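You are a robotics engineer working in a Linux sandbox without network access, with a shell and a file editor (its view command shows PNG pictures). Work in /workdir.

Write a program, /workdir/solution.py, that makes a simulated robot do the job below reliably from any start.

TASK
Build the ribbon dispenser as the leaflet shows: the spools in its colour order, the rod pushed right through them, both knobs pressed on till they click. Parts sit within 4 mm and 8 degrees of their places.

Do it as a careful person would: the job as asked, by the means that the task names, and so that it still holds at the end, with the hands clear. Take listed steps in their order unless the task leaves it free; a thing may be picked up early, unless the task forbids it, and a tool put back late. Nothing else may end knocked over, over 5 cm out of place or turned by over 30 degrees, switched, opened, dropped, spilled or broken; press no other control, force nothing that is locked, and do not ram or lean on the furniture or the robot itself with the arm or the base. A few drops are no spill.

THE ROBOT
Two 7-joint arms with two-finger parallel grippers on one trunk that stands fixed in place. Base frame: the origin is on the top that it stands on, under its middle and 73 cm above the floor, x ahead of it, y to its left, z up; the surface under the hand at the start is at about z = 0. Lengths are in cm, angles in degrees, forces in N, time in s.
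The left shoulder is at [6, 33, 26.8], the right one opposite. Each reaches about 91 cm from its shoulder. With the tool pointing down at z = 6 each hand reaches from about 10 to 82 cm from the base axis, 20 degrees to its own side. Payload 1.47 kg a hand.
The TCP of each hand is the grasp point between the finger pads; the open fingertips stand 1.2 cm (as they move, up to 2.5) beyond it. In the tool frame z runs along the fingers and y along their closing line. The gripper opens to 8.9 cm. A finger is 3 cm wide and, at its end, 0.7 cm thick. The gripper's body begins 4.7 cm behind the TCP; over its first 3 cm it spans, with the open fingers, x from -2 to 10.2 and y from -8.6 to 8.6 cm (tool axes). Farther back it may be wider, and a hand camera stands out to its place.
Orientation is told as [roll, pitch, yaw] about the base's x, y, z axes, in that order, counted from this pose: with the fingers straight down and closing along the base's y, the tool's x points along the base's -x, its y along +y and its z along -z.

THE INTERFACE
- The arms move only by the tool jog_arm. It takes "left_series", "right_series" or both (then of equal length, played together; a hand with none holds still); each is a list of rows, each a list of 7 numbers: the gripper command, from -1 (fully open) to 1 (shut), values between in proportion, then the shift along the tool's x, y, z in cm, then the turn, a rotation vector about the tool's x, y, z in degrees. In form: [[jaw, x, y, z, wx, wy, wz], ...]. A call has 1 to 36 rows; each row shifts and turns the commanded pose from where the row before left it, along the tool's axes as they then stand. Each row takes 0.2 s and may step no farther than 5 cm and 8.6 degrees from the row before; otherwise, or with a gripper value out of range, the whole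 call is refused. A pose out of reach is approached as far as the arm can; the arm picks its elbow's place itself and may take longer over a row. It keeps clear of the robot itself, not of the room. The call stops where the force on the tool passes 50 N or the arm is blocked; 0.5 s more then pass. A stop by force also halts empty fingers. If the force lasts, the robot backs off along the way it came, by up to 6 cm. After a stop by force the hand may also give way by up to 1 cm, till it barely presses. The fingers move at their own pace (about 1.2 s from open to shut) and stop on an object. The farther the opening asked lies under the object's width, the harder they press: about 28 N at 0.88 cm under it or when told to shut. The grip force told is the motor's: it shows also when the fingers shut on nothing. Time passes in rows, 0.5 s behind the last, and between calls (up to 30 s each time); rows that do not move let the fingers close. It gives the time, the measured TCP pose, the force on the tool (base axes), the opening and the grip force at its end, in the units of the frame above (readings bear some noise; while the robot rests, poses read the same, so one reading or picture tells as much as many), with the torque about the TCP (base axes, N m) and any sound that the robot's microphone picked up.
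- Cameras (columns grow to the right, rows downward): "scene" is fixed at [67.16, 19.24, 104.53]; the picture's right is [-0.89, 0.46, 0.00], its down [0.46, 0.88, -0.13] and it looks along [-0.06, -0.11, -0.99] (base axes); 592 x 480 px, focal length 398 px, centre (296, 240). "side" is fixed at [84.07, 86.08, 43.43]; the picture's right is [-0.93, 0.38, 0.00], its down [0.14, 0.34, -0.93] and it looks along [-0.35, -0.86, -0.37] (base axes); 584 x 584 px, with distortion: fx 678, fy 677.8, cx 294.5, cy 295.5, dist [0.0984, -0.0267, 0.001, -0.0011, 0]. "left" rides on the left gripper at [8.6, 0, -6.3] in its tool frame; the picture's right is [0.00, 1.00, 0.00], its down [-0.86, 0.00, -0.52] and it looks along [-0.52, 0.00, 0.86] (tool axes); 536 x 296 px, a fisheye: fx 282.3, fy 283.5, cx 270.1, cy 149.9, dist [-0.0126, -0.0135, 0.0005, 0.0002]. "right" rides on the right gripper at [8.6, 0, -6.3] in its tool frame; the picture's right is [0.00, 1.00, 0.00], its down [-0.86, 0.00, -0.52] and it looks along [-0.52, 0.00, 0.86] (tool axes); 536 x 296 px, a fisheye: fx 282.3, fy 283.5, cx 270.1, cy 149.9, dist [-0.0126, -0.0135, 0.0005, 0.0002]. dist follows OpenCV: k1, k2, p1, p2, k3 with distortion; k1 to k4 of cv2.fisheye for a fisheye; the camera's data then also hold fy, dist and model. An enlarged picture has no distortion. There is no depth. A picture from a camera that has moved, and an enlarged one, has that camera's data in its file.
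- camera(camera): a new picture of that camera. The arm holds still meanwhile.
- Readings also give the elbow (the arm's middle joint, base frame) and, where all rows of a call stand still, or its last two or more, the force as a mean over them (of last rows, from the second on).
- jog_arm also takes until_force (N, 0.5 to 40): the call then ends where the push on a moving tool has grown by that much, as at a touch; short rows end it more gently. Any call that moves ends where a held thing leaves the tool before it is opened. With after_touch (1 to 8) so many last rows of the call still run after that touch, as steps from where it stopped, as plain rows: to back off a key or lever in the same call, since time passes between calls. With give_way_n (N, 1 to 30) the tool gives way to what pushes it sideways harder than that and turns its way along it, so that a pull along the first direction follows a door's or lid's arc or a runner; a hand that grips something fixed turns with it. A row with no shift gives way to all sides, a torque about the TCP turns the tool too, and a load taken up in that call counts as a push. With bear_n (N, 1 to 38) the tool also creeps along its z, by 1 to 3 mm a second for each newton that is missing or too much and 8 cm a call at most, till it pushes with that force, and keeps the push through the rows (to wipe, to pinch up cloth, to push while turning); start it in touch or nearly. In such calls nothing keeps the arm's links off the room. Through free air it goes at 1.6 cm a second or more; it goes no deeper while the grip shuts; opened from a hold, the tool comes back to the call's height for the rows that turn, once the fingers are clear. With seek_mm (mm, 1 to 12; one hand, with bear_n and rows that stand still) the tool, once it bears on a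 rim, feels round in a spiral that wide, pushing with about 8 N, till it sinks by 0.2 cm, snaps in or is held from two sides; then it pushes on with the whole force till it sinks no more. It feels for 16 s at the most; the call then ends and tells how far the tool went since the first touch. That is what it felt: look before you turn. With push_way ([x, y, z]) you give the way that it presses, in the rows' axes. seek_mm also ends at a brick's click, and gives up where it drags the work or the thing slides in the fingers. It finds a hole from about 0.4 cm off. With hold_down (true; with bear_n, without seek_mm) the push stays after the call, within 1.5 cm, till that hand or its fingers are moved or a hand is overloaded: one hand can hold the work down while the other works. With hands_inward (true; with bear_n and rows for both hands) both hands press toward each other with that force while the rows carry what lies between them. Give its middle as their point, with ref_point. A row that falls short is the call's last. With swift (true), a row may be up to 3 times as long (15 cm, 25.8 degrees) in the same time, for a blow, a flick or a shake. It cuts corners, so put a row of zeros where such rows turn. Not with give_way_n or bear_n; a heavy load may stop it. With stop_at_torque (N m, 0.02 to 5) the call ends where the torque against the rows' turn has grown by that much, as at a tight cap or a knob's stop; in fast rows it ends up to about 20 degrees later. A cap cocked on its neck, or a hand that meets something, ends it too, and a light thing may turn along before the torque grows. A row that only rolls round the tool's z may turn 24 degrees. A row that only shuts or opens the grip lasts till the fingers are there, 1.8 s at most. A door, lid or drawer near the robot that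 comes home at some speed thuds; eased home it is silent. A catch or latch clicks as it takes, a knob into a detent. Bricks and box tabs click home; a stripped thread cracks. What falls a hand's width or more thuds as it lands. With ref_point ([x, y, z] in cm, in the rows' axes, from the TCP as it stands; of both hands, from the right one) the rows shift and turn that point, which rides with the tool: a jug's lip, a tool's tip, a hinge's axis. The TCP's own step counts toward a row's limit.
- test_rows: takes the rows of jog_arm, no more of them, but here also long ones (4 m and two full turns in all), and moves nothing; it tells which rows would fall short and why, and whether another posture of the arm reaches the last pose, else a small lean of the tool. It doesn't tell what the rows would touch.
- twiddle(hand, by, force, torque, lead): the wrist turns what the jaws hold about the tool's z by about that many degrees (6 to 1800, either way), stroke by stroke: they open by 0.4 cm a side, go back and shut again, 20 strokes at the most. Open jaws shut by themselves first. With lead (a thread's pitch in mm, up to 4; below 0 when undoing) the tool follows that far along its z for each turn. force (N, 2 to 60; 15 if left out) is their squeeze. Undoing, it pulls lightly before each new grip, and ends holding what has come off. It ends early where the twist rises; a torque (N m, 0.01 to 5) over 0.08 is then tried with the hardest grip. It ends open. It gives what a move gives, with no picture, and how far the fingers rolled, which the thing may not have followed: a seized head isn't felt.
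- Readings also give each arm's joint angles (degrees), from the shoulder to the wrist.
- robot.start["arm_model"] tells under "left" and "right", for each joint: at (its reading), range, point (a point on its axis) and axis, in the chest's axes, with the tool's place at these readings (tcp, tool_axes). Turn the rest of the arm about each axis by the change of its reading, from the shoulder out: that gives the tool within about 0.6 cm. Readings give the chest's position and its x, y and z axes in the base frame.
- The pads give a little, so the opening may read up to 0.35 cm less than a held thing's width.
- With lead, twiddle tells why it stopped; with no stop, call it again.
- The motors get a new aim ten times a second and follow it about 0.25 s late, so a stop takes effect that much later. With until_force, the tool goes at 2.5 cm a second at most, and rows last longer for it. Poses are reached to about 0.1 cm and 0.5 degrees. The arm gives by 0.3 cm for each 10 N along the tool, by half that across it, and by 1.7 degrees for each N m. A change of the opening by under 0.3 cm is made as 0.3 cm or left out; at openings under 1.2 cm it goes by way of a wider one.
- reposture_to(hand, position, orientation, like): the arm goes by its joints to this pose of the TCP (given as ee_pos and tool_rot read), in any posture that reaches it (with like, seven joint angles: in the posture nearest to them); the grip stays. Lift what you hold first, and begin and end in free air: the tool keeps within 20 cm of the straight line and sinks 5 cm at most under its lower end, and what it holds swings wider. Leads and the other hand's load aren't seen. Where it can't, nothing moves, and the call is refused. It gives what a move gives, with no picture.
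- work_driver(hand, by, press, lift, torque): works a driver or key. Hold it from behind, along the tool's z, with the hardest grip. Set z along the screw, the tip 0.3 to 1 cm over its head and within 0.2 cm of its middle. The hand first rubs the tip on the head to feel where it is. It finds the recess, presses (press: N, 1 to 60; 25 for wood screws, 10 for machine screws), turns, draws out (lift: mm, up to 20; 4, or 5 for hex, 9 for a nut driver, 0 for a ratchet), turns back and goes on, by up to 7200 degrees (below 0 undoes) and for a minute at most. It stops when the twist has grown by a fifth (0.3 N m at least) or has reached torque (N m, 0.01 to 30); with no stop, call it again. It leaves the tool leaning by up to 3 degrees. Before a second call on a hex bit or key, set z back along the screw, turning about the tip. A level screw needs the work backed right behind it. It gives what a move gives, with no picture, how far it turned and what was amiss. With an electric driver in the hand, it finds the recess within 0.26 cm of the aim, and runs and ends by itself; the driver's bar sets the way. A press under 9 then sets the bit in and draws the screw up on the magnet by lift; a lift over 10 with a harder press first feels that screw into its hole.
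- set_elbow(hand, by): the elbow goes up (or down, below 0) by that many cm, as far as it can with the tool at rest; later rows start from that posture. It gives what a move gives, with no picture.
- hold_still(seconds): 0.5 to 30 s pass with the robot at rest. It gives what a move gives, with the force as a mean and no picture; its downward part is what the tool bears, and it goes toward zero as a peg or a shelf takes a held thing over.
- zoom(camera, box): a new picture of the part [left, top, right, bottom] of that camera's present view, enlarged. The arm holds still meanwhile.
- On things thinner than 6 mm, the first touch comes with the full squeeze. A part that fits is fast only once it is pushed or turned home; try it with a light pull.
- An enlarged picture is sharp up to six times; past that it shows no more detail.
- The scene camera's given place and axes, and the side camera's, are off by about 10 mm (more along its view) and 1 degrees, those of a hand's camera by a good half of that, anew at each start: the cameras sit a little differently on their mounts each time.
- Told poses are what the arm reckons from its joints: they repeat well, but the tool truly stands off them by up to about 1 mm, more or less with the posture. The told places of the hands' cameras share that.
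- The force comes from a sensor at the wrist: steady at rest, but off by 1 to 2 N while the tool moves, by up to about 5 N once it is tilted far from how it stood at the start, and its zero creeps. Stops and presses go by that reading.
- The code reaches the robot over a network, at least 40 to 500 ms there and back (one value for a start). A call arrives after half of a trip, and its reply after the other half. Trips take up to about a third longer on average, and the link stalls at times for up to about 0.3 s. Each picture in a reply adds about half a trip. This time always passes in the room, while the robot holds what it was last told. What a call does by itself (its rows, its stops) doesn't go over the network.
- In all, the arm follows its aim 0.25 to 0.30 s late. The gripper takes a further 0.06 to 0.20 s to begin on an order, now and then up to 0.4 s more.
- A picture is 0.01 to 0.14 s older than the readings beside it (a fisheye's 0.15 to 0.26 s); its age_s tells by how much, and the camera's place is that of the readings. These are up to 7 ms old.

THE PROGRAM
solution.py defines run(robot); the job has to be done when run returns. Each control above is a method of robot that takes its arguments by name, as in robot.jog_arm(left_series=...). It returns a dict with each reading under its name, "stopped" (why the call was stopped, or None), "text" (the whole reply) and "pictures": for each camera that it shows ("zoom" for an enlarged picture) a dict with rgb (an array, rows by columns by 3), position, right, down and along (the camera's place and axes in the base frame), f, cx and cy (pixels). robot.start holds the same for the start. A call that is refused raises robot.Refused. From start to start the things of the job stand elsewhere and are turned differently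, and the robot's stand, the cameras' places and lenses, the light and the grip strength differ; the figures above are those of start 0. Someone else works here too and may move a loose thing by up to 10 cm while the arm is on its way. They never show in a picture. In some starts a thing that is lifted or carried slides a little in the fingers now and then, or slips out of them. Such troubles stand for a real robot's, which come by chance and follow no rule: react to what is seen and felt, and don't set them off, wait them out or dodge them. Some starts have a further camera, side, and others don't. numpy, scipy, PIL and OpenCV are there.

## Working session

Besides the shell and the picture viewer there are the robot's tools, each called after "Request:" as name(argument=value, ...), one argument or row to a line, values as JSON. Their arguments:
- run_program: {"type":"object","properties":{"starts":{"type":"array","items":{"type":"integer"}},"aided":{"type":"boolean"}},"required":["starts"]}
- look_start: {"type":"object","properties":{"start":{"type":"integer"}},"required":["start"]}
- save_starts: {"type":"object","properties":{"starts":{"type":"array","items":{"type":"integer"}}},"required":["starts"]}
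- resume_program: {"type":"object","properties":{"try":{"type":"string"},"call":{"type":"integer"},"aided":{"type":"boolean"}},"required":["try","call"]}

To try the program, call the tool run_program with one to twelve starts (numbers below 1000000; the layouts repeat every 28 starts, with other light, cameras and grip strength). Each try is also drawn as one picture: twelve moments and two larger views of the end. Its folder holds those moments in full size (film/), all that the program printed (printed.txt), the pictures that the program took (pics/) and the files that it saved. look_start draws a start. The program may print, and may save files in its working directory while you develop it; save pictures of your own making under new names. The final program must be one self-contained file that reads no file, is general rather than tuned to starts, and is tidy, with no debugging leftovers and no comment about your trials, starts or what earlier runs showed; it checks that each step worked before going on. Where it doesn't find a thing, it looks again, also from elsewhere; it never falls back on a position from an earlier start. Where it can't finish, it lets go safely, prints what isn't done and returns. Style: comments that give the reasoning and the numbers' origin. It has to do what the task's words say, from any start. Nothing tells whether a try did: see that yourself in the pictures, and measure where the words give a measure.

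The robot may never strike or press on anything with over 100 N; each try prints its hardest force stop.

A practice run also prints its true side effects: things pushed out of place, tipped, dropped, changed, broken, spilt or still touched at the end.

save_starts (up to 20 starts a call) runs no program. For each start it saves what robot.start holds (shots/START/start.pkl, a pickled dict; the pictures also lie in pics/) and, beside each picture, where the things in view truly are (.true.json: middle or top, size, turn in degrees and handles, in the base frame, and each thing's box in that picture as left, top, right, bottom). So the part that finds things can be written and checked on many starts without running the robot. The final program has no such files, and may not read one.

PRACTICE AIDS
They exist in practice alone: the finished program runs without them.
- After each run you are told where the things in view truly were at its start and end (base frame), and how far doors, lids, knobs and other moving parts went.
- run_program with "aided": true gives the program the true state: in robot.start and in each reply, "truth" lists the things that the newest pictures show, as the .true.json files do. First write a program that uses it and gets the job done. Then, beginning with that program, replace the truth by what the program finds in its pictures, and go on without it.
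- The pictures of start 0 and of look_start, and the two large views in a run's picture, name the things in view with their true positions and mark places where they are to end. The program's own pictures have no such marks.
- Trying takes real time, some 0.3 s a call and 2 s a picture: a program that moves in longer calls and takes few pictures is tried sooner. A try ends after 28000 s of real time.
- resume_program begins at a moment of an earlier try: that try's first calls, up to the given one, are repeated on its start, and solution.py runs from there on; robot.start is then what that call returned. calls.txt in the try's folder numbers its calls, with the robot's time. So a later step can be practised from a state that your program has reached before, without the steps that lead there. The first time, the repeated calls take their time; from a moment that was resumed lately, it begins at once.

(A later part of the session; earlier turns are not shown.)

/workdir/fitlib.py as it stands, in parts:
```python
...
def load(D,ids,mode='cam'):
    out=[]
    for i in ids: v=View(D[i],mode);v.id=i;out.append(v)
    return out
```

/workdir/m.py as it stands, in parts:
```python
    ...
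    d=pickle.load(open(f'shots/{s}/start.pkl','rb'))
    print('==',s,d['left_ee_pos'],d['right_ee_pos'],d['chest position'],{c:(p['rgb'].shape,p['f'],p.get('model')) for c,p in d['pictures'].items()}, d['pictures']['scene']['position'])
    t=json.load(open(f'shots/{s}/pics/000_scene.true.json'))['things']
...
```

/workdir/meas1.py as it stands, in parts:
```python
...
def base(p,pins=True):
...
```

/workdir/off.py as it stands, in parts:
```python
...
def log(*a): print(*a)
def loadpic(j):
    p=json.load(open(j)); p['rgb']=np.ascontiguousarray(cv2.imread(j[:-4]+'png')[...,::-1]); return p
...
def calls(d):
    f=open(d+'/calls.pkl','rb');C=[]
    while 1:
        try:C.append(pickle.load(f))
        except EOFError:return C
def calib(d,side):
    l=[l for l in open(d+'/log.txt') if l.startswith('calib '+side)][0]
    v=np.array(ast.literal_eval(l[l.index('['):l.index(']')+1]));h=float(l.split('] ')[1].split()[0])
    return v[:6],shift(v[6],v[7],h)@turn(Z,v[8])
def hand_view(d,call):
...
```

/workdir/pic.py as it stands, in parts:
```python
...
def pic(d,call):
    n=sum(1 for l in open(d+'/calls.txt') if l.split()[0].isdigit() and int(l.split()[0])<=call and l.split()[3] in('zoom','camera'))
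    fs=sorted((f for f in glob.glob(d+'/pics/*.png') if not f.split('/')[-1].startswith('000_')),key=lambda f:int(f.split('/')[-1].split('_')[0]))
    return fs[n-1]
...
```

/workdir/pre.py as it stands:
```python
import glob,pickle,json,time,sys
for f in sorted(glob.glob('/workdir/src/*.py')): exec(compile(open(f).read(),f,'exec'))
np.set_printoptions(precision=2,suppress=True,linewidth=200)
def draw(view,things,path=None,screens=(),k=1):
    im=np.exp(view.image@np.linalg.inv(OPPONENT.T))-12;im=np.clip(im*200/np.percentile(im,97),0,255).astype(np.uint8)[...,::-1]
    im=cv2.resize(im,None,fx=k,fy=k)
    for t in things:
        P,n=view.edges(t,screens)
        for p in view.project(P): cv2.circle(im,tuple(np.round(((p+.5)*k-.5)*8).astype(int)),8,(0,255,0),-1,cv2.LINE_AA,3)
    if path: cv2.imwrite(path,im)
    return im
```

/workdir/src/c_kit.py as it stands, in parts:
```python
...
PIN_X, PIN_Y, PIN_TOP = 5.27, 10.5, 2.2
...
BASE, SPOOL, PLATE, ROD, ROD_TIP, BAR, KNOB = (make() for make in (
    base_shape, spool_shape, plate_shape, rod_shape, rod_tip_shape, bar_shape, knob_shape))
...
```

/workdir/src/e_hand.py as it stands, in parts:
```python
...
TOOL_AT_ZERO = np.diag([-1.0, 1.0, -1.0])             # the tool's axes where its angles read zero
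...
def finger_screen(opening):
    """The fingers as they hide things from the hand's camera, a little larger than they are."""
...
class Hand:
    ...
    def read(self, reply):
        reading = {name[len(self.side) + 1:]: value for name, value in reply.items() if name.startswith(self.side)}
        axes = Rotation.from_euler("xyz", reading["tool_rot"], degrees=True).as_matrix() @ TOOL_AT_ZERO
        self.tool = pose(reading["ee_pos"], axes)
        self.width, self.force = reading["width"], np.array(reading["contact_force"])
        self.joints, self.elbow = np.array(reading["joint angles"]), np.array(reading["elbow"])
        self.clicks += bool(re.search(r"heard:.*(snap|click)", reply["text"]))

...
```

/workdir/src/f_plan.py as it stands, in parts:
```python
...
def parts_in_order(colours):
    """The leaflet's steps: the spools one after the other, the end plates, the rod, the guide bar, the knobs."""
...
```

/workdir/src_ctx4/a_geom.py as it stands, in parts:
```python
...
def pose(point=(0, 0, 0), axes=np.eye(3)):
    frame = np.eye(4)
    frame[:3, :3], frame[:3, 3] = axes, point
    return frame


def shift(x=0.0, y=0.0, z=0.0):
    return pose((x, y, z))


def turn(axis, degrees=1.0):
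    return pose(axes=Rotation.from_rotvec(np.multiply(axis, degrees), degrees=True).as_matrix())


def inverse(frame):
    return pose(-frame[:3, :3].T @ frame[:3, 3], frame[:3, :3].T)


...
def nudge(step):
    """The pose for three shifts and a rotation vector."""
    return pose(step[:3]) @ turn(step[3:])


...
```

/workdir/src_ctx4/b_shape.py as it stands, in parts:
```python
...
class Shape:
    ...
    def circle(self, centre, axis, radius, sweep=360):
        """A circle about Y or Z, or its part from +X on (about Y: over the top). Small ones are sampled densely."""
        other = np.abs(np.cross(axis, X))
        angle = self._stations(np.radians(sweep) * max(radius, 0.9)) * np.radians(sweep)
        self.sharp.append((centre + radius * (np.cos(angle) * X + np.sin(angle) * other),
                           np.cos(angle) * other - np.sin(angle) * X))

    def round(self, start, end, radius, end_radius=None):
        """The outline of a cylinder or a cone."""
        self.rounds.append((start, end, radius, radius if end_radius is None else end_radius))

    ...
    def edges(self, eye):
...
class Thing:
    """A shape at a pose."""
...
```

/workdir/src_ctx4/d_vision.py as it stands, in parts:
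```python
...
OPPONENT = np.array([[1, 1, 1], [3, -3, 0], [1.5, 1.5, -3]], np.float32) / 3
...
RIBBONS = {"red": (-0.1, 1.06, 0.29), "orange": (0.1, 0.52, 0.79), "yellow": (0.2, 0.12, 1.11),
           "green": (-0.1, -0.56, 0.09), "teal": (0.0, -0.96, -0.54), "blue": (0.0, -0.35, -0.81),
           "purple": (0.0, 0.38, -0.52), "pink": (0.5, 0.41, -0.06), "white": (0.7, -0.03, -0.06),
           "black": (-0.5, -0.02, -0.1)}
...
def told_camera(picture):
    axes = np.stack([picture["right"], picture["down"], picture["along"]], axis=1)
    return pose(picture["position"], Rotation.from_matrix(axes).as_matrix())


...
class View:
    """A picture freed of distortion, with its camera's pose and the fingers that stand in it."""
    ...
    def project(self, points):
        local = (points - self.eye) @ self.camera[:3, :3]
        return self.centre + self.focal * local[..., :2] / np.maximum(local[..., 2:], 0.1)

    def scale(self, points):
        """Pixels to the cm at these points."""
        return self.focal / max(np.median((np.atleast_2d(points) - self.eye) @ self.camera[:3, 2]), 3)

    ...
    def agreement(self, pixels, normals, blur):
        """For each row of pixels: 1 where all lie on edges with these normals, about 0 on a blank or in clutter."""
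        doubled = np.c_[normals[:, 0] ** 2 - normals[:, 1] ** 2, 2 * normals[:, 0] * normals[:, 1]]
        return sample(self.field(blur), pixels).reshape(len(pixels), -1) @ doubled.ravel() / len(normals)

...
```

```bash
cd /workdir && grep -v "hardest\|repostured\|   press\|eased" runs/018_start1034/log.txt | sed -n '/== first knob 1/,/== first knob 4/p' | grep -v "^ load\|hover" | cut -c1-160; grep "calib\| base " runs/018_start1034/log.txt | head -30 | cut -c1-150; cat pic.py; grep "slots\|holder" runs/018_start10{18,39,34}/log.txt | cut -c1-150
```

```text
== first knob 1 call 664 t 1050.9
examine first knob 0.92 [ 7.21 28.94 -2.15  0.47 -0.42  0.  ]
 off first knob 39.48 -3.44
plan first knob right 4.76 (([ 0.63,  0.05, -0.  ]), (40.14518452706028)) (([-0., -0.,  0.]), (38.148039703876236)) 1410 2
measure first knob 0.86 [36.06  3.34  1.15] [-0.08 -0.06 -0.   -0.04  0.01 -0.02]
 at False [-0.05 -0.03  0.04  0.18  0.11  0.21] [-0.1  0.9 -0.3]
 grip 1.78 [0.1 1.2 0. ]
 base 0.58 239 [-0.    0.02 -0.  ] 0.44 [ 0.87  0.02 -0.  ]
 down True 0.93 [ 0.12 -0.05 -0.93 -0.07  0.1  -0.29] [-0.1  1.   0.3]
 pressed 0.8
 base 0.5 250 [ 0.02  0.   -0.  ] 0.46 [ 0.9  0.  -0. ]
 down True 0.79 [ 0.07 -0.02 -0.79  0.22 -0.08  0.31] [-0.4  1.1  0.4]
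 pressed 0.8
 base 0.56 247 [-0.01 -0.   -0.  ] 0.45 [ 0.89 -0.   -0.  ]
 down True 0.77 [ 0.07  0.02 -0.77 -0.15  0.   -0.19] [-0.3  0.7  0.2]
 pressed 0.78
 base 0.52 249 [ 0.01  0.   -0.  ] 0.48 [ 0.91 -0.   -0.  ]
 down True 0.79 [ 0.08  0.03 -0.79  0.02 -0.09  0.21] [-0.2  1.3  0.3]
 pressed 0.78
 base 0.51 249 [-0.01  0.02 -0.  ] 0.46 [ 0.88  0.02 -0.  ]
 down True 0.75 [ 0.01  0.04 -0.75 -0.16  0.08 -0.29] [-0.7  1.1  0.3]
 pressed 0.77
 base 0.51 244 [-0.01 -0.01 -0.  ] 0.43 [ 0.86 -0.01 -0.  ]
 down True 0.75 [ 0.09  0.03 -0.75  0.13 -0.09  0.21] [-0.3  1.4  0.2]
 pressed 0.81
 base 0.43 254 [-0.03  0.01 -0.  ] 0.31 [0.72 0.09 0.  ]
 down True 0.78 [ 0.09  0.07 -0.77  0.14  0.01  0.21] [0.  1.  0.1]
 pressed 0.78
 base 0.38 258 [-0.06 -0.01  0.  ] 0.37 [-0.09  0.32  0.  ]
 down True 0.77 [-0.    0.02 -0.77 -0.23  0.23 -0.29] [0.  1.  0.2]
 pressed 0.77
MISHAP the first knob doesn't go in 813
 base 0.01 35 [ 0. -0.  0.] 0.29 [ 0.46 -0.41 -0.  ]
 down False -0.14 [ 0.07 -0.    0.15 -0.04  0.04  0.09] [-0.8  0.8  1.1]
== first knob 2 call 828 t 1257.0
examine first knob 0.92 [  7.75  30.22  -2.11   0.59  -0.06 -45.11]
 off first knob 40.35 -3.4
plan first knob right 4.73 (([ 0.55,  0.17, -0.  ]), (39.27197446822149)) (([-0., -0.,  0.]), (38.19734304212673)) 1356 2
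measure first knob 0.85 [35.79  4.05  1.19] [-0.02 -0.06 -0.   -0.03 -0.03 -0.02]
 at False [-0.06 -0.01 -0.06  0.06 -0.03  0.09] [-0.6  0.8 -0.5]
 grip 1.78 [-0.7  0.6 -0.3]
 base 0.4 251 [-0.07 -0.    0.  ] 0.36 [ 0.74 -0.04  0.  ]
 down True 0.81 [ 0.06  0.02 -0.81 -0.07  0.1   0.1 ] [-0.4  1.1  0.2]
 pressed 0.8
 base 0.41 256 [-0.06 -0.    0.  ] 0.36 [ 0.78 -0.01  0.  ]
 down True 0.8 [ 0.1   0.01 -0.8  -0.08 -0.17  0.2 ] [-0.6  1.3  0. ]
 pressed 0.78
 base 0.29 321 [-0. -0.  0.] 0.23 [0.9  0.02 0.  ]
 down True 0.79 [ 0.11 -0.03 -0.78  0.27  0.07 -0.1 ] [-1.   0.9  0. ]
 pressed 0.79
 base 0.27 313 [-0.   -0.01  0.  ] 0.36 [-0.09  0.69  0.  ]
 down True 0.51 [-0.05  0.12 -0.51 -0.12  0.01  0.  ] [ 0.7  0.6 -1. ]
 pressed 0.48
measure first knob 0.44 [ 63.33 -25.74   4.2 ] [-0.24 -0.25 -0.4  -0.   -0.01  0.  ]
 off first knob 0.35 -0.4
 top -0.5 [-0.8  0.6 -0.4]
 top -0.48 0
MISHAP the first knob isn't home 934
== first knob 3 call 935 t 1404.4
examine first knob 0.28 [  5.78 -11.73   0.08   3.87  -1.73 -89.91]
leaflet 0.88 [ 44.67 -45.48  13.41]
  search [0.58, 0.0, 0.4, 0.2, 0.0, 0.33, 0.0, 0.0]
examine first knob 0.2 [ 13.38 -13.56  -1.29  67.92 -68.45 -69.74]
examine first knob 0.16 [ 12.58 -13.76  -2.12  -0.    -0.     0.  ]
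  search [0.39, 0.54, 0.0, 0.26, 0.26, 0.27, 0.35, 0.0]
  search [0.58, 0.0, 0.0, 0.0, 0.0, 0.0, 0.58, 0.58]
examine first knob 0.24 [17.87 17.56 -3.01 92.17 -0.96  0.71]
examine first knob 0.13 [  5.66 -10.89   0.6   38.31  11.16  30.27]
examine first knob 0.21 [   9.24   32.1    -1.7     0.63 -125.31 -128.81]
  search [0.6, 0.41, 0.59, 0.52, 0.33, 0.39, 0.22, 0.16]
  search [0.82, 0.61, 0.41, 0.45, 0.38, 0.02, 0.01]
  search [0.6, 0.43, 0.0, 0.0, 0.59, 0.65, 0.0, 0.0]
examine first knob 0.57 [  18.46  -25.52   -1.38   -0.19 -127.71 -125.83]
 off first knob 16.87 -2.66
MISHAP no grasp for the first knob 1059
== first knob 4 call 1060 t 1610.1
calib left [-0.69, -0.357, -0.624, -0.055, 0.54, -0.071, 51.681, -21.867, 45.08] 3.37 [0.75, 0.77, 0.84, 0.84, 0.78, 0.86]
calib right [0.175, 0.136, 0.546, 0.278, 0.19, 0.495, 51.661, -21.921, 45.118] 3.31 [0.78, 0.79, 0.61, 0.64, 0.83, 0.82]
 base 0.79 564 [ 0.04 -0.04 -0.  ] 0.79 [ 0.04 -0.05  0.  ]
 base 0.79 506 [0.01 0.01 0.  ] 0.79 [0.01 0.01 0.  ]
 base 0.49 434 [-0.05 -0.01 -0.  ] 0.73 [-0.05  0.21 -0.  ]
 base 0.59 516 [ 0.04 -0.04  0.  ] 0.79 [ 0.04 -0.24  0.  ]
 base 0.81 512 [0.   0.02 0.  ] 0.81 [0.   0.02 0.  ]
 base 0.73 239 [-0.03  0.05  0.  ] 0.72 [-0.03  0.07  0.  ]
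 base 0.71 290 [-0.01 -0.   -0.  ] 0.77 [-0.01  0.09 -0.  ]
 base 0.7 108 [ 0.01 -0.01 -0.  ] 0.62 [ 0.01  0.35 -0.  ]
 base 0.36 546 [0.02 0.05 0.  ] 0.66 [ 0.02 -0.26  0.  ]
 base 0.75 331 [-0.01  0.11 -0.  ] 0.76 [-0.01  0.11 -0.  ]
 base 0.11 130 [-0.03 -0.    0.  ] 0.78 [-0.03  0.23 -0.  ]
 base 0.18 138 [0.05 0.   0.  ] 0.78 [ 0.05 -0.23 -0.  ]
 base 0.62 648 [ 0.01  0.02 -0.03] 0.67 [0.   0.04 0.45]
 base 0.6 601 [-0.01 -0.05  0.05] 0.61 [-0.01 -0.05  0.11]
 base 0.37 107 [0.01 0.   0.  ] 0.34 [-0.11  0.51 -0.  ]
 base 0.55 236 [-0.02  0.03 -0.  ] 0.42 [ 0.83  0.04 -0.  ]
 base 0.54 241 [-0. -0. -0.] 0.43 [ 0.87 -0.   -0.  ]
 base 0.51 248 [ 0.01 -0.01 -0.  ] 0.45 [ 0.88 -0.01 -0.  ]
 base 0.55 248 [ 0.    0.01 -0.  ] 0.45 [ 0.88  0.01 -0.  ]
 base 0.53 246 [-0.   -0.01 -0.  ] 0.46 [ 0.87 -0.01 -0.  ]
 base 0.55 241 [-0.01  0.01 -0.  ] 0.45 [ 0.89  0.01 -0.  ]
 base 0.54 244 [-0.01  0.   -0.  ] 0.43 [ 0.91  0.   -0.  ]
 base 0.55 248 [ 0.01  0.   -0.  ] 0.46 [ 0.91  0.   -0.  ]
 base 0.46 37 [-0.   -0.02  0.  ] 0.44 [ 0.51 -0.06 -0.  ]
 base 0.58 239 [-0.    0.02 -0.  ] 0.44 [ 0.87  0.02 -0.  ]
 base 0.5 250 [ 0.02  0.   -0.  ] 0.46 [ 0.9  0.  -0. ]
 base 0.56 247 [-0.01 -0.   -0.  ] 0.45 [ 0.89 -0.   -0.  ]
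 base 0.52 249 [ 0.01  0.   -0.  ] 0.48 [ 0.91 -0.   -0.  ]
# pic.py DIR CALL -> picture file of that call
import sys,glob
def pic(d,call):
    n=sum(1 for l in open(d+'/calls.txt') if l.split()[0].isdigit() and int(l.split()[0])<=call and l.split()[3] in('zoom','camera'))
    fs=sorted((f for f in glob.glob(d+'/pics/*.png') if not f.split('/')[-1].startswith('000_')),key=lambda f:int(f.split('/')[-1].split('_')[0]))
    return fs[n-1]
if __name__=='__main__': print(*[pic(sys.argv[1],int(c)) for c in sys.argv[2:]])
runs/018_start1018/log.txt:holder [(0.76, ([43.91,  8.65,  1.11])), (0.76, ([43.91,  8.65,  1.11]))]
runs/018_start1018/log.txt:  slots [0.86, 0.88, 0.87, 0.83, 0.85]
runs/018_start1018/log.txt:holder [(0.62, ([ 85.24, -32.31,   1.11])), (0.61, ([ 82.11, -29.39,   1.11]))]
runs/018_start1018/log.txt:  slots [0.28, 0.78, 0.86, 0.64, 0.64]
runs/018_start1018/log.txt:holder [(0.73, ([ 72.72, -38.88,   1.11])), (0.73, ([ 72.72, -38.88,   1.11]))]
runs/018_start1018/log.txt:  slots [0.74, 0.52]
runs/018_start1018/log.txt:holder [(0.68, ([ 61.54, -13.59,   1.11])), (0.5, ([ 61.53, -13.58,   1.11]))]
runs/018_start1018/log.txt:  slots [0.77]
runs/018_start1039/log.txt:holder [(0.78, ([44.06,  8.66,  1.22])), (0.78, ([44.06,  8.66,  1.22]))]
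runs/018_start1039/log.txt:  slots [0.86, 0.84, 0.89, 0.86, 0.91]
runs/018_start1039/log.txt:holder [(0.49, ([ 82.25, -29.23,   1.22])), (0.48, ([ 82.53, -29.39,   1.22]))]
runs/018_start1039/log.txt:  slots [0.56, 0.52, 0.42, 0.41, 0.36]
runs/018_start1039/log.txt:holder [(0.71, ([ 72.87, -38.82,   1.22])), (0.71, ([ 72.87, -38.82,   1.22]))]
runs/018_start1039/log.txt:  slots [0.61, 0.63]
runs/018_start1039/log.txt:holder [(0.62, ([ 61.63, -13.57,   1.22])), (0.45, ([ 61.63, -13.55,   1.22]))]
runs/018_start1039/log.txt:  slots [0.74]
runs/018_start1034/log.txt:holder [(0.68, ([ 82.32, -29.39,   1.11])), (0.66, ([44.16,  8.79,  1.11]))]
runs/018_start1034/log.txt:  slots [0.81, 0.79, 0.67, 0.77, 0.76]
runs/018_start1034/log.txt:holder [(0.66, ([44.16,  8.79,  1.11])), (0.66, ([44.16,  8.8 ,  1.11]))]
runs/018_start1034/log.txt:  slots [0.63, 0.57, 0.6, 0.66, 0.77]
runs/018_start1034/log.txt:holder [(0.73, ([ 72.89, -38.85,   1.11])), (0.73, ([ 72.89, -38.85,   1.11]))]
runs/018_start1034/log.txt:  slots [0.61, 0.66]
runs/018_start1034/log.txt:holder [(0.69, ([ 61.67, -13.64,   1.11])), (0.56, ([ 61.38, -13.32,   1.11]))]
runs/018_start1034/log.txt:  slots [0.83]
```

```bash
cd /workdir && sed -n '535,552p' runs/018_start1034/calls.txt | cut -c1-120; cat mont.py off.py
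```

```text
535 906.3 s jog_arm
536 908.2 s jog_arm
537 909.9 s jog_arm
538 914.0 s jog_arm
539 916.9 s jog_arm
540 918.4 s jog_arm
541 919.5 s hold_still
542 919.9 s zoom
543 921.3 s hold_still
544 921.5 s camera
545 922.8 s jog_arm
546 925.0 s jog_arm
547 925.9 s jog_arm
548 926.8 s jog_arm
549 927.6 s jog_arm
550 928.7 s jog_arm
551 929.9 s hold_still
552 930.0 s zoom
import sys,cv2,numpy as np
out=sys.argv[1];nc=int(sys.argv[2]);w=int(sys.argv[3]);fs=sys.argv[4:]
ims=[]
for f in fs:
    im=cv2.imread(f);im=cv2.resize(im,(w,int(im.shape[0]*w/im.shape[1])),interpolation=cv2.INTER_AREA if w<im.shape[1] else cv2.INTER_CUBIC)
    cv2.putText(im,f.split('/')[-1][:-4],(3,14),0,.5,(0,255,255),1);ims.append(im)
rows=[]
for i in range(0,len(ims),nc):
    r=ims[i:i+nc];h=max(x.shape[0] for x in r)
    r=[np.pad(x,((0,h-x.shape[0]),(0,0),(0,0))) for x in r]
    while len(r)<nc:r.append(r[0]*0)
    rows.append(np.hstack(r))
cv2.imwrite(out,np.vstack(rows))
exec(open('/workdir/pre.py').read())
def log(*a): print(*a)
def loadpic(j):
    p=json.load(open(j)); p['rgb']=np.ascontiguousarray(cv2.imread(j[:-4]+'png')[...,::-1]); return p
def scene_of(d,group=0):
    js=sorted(glob.glob(d+'/pics/*.json'),key=lambda j:int(j.split('/')[-1].split('_')[0])); js=[j for j in js if 'true' not in j]
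    whole=loadpic([j for j in js if 'scene' in j][1]); groups=[];last=-9
    for j in js:
        if 'zoom' in j and json.load(open(j))['position']==whole['position']:
            n=int(j.split('/')[-1].split('_')[0])
            if n>last+1: groups.append([])
            groups[-1].append(j);last=n
    return whole,[loadpic(j) for j in groups[group]]
def true_base(s):
    T=json.load(open(f'/workdir/shots/{s%28}/pics/000_scene.true.json'))['things']
    bar=[t for t in T if 'bar' in t['name']][0]
    return shift(*bar['centre'][:2],3.3)@turn(Z,bar['yaw']-90)@shift(-19),T
import ast
sys.path.insert(0,"/workdir")
from pic import pic
def calls(d):
    f=open(d+'/calls.pkl','rb');C=[]
    while 1:
        try:C.append(pickle.load(f))
        except EOFError:return C
def calib(d,side):
    l=[l for l in open(d+'/log.txt') if l.startswith('calib '+side)][0]
    v=np.array(ast.literal_eval(l[l.index('['):l.index(']')+1]));h=float(l.split('] ')[1].split()[0])
    return v[:6],shift(v[6],v[7],h)@turn(Z,v[8])
def hand_view(d,call):
    "the View of a hand picture of a logged run"
    p=loadpic(pic(d,call)[:-3]+'json'); r=[r for n,_,_,r in calls(d) if n==call-1][0]
    side=min(('left','right'),key=lambda s:np.linalg.norm(np.subtract(r[s+'_ee_pos'],p['position'])))
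    ms=[]
    for n,name,k,q in calls(d):
        if name=='hold_still' and len(ms)<12:
            try: pp=json.load(open(pic(d,n+1)[:-3]+'json'))
            except: continue
            if np.linalg.norm(np.subtract(q[side+'_ee_pos'],pp['position']))<12:
                ms.append(inverse(pose(q[side+'_ee_pos'],Rotation.from_euler('xyz',q[side+'_tool_rot'],degrees=True).as_matrix()@TOOL_AT_ZERO))@told_camera(pp))
    told=ms[0]@nudge(np.mean([difference(ms[0],m) for m in ms],axis=0))
    tool=pose(r[side+'_ee_pos'],(told_camera(p)@inverse(told))[:3,:3]); m,B=calib(d,side)
    v=View(p,tool@told@nudge(m),tool,[Thing(finger_screen(round(r[side+'_width'],1)),tool)]); v.base=B; v.side=side
    return v
```

```bash
cd /workdir && cat pre.py && cat > t7.py <<'EOF'
exec(open('off.py').read())
d='runs/018_start1034'
v=hand_view(d,542); w=hand_view(d,544)
B=v.base
for l in open(d+'/log.txt'):
    if l.startswith('== first knob 1'): break
print(B.round(2))
ims=[]
for k,(view,c) in enumerate(((v,542),(w,544))):
    im = np.exp(view.image @ np.linalg.inv(OPPONENT.T)) - 12
    im = np.ascontiguousarray(np.clip(im * 200 / np.percentile(im, 97), 0, 255).astype(np.uint8)[..., ::-1])
    P,n=view.edges(Thing(BASE,B),[])
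    for p in view.project(P): cv2.circle(im, tuple(np.round(p * 8).astype(int)), 8, (0, 255, 0), -1, cv2.LINE_AA, 3)
    cv2.imwrite(f'v/k{k}.png',im)
EOF
python3 t7.py && python3 mont.py v/k.png 2 720 v/k0.png v/k1.png
```

```text
import glob,pickle,json,time,sys
for f in sorted(glob.glob('/workdir/src/*.py')): exec(compile(open(f).read(),f,'exec'))
np.set_printoptions(precision=2,suppress=True,linewidth=200)
def draw(view,things,path=None,screens=(),k=1):
    im=np.exp(view.image@np.linalg.inv(OPPONENT.T))-12;im=np.clip(im*200/np.percentile(im,97),0,255).astype(np.uint8)[...,::-1]
    im=cv2.resize(im,None,fx=k,fy=k)
    for t in things:
        P,n=view.edges(t,screens)
        for p in view.project(P): cv2.circle(im,tuple(np.round(((p+.5)*k-.5)*8).astype(int)),8,(0,255,0),-1,cv2.LINE_AA,3)
    if path: cv2.imwrite(path,im)
    return im
[[  0.71  -0.71   0.    51.66]
 [  0.71   0.71   0.   -21.92]
 [  0.     0.     1.     3.31]
 [  0.     0.     0.     1.  ]]
```

View /workdir/v/k.png

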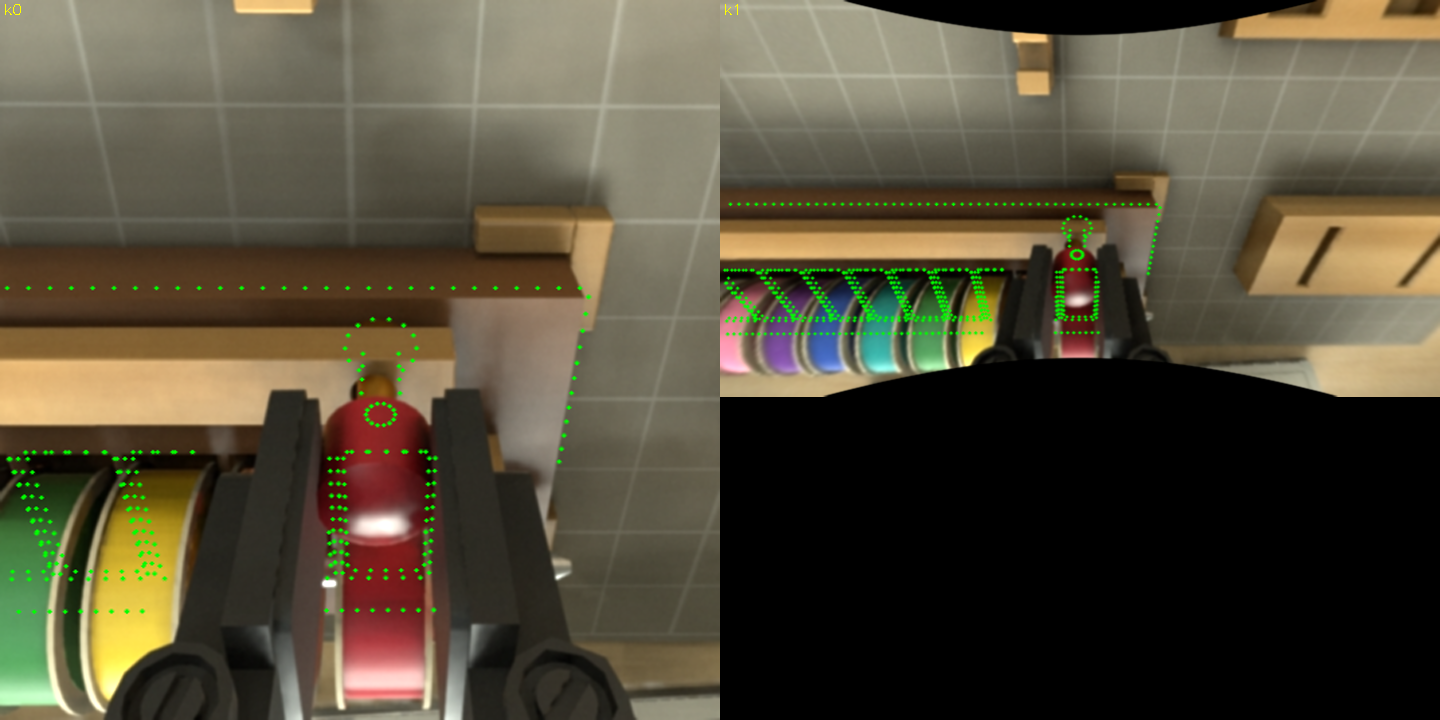

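```bash
cd /workdir
cat > t7.py <<'EOF'
exec(open('off.py').read())
d='runs/018_start1034'
C=calls(d)
def T(q,side): return pose(q[side+'_ee_pos'],Rotation.from_euler('xyz',q[side+'_tool_rot'],degrees=True).as_matrix()@TOOL_AT_ZERO)
told=inverse(T(C[0][3],'right'))@told_camera(json.load(open(pic(d,2)[:-3]+'json')))
def hv(call):
    p=loadpic(pic(d,call)[:-3]+'json'); r=[r for n,_,_,r in C if n==call-1][0]
    tool=pose(r['right_ee_pos'],(told_camera(p)@inverse(told))[:3,:3]); m,B=calib(d,'right')
    v=View(p,tool@told@nudge(m),tool,[Thing(finger_screen(round(r['right_width'],1)),tool)]); v.base=B; return v
v=hv(542); w=hv(544)
B=v.base@shift(0.03,-0.07)@turn(Z,0.5)
parts=parts_in_order(list(RIBBONS))[:14]
for p in parts: p.frame=B@p.seat
scr=parts+[Thing(KNOB,B@shift(PIN_X,-PIN_Y,2.7))]
for x in np.arange(-.4,.21,.05):
    out=[]
    for y in (0,.1,.2):
      for view in (v,w):
        P,n=view.edges(Thing(BASE,B@shift(x,y)),scr); out.append(view.agreement(view.project(P)[None],n,0.02*view.scale(P))[0])
    print(round(x,2),np.array(out))
draw(v,[Thing(BASE,B),parts[13]],'v/k0.png',scr); draw(w,[Thing(BASE,B),parts[13]],'v/k1.png',scr)
EOF
python3 t7.py && python3 mont.py v/k.png 2 720 v/k0.png v/k1.png
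```

```text
-0.4 [0.24 0.58 0.12 0.58 0.11 0.49]
-0.35 [0.32 0.58 0.19 0.58 0.17 0.48]
-0.3 [0.45 0.56 0.34 0.55 0.31 0.45]
-0.25 [0.5  0.57 0.35 0.56 0.38 0.46]
-0.2 [0.39 0.6  0.22 0.59 0.23 0.46]
-0.15 [0.38 0.63 0.23 0.61 0.19 0.5 ]
-0.1 [0.43 0.59 0.31 0.57 0.26 0.49]
-0.05 [0.46 0.56 0.33 0.57 0.29 0.48]
-0.0 [0.45 0.52 0.34 0.55 0.3  0.46]
0.05 [0.35 0.49 0.21 0.52 0.21 0.42]
0.1 [0.21 0.46 0.07 0.47 0.09 0.37]
0.15 [0.16 0.42 0.02 0.41 0.07 0.33]
0.2 [0.14 0.35 0.02 0.33 0.02 0.23]
```

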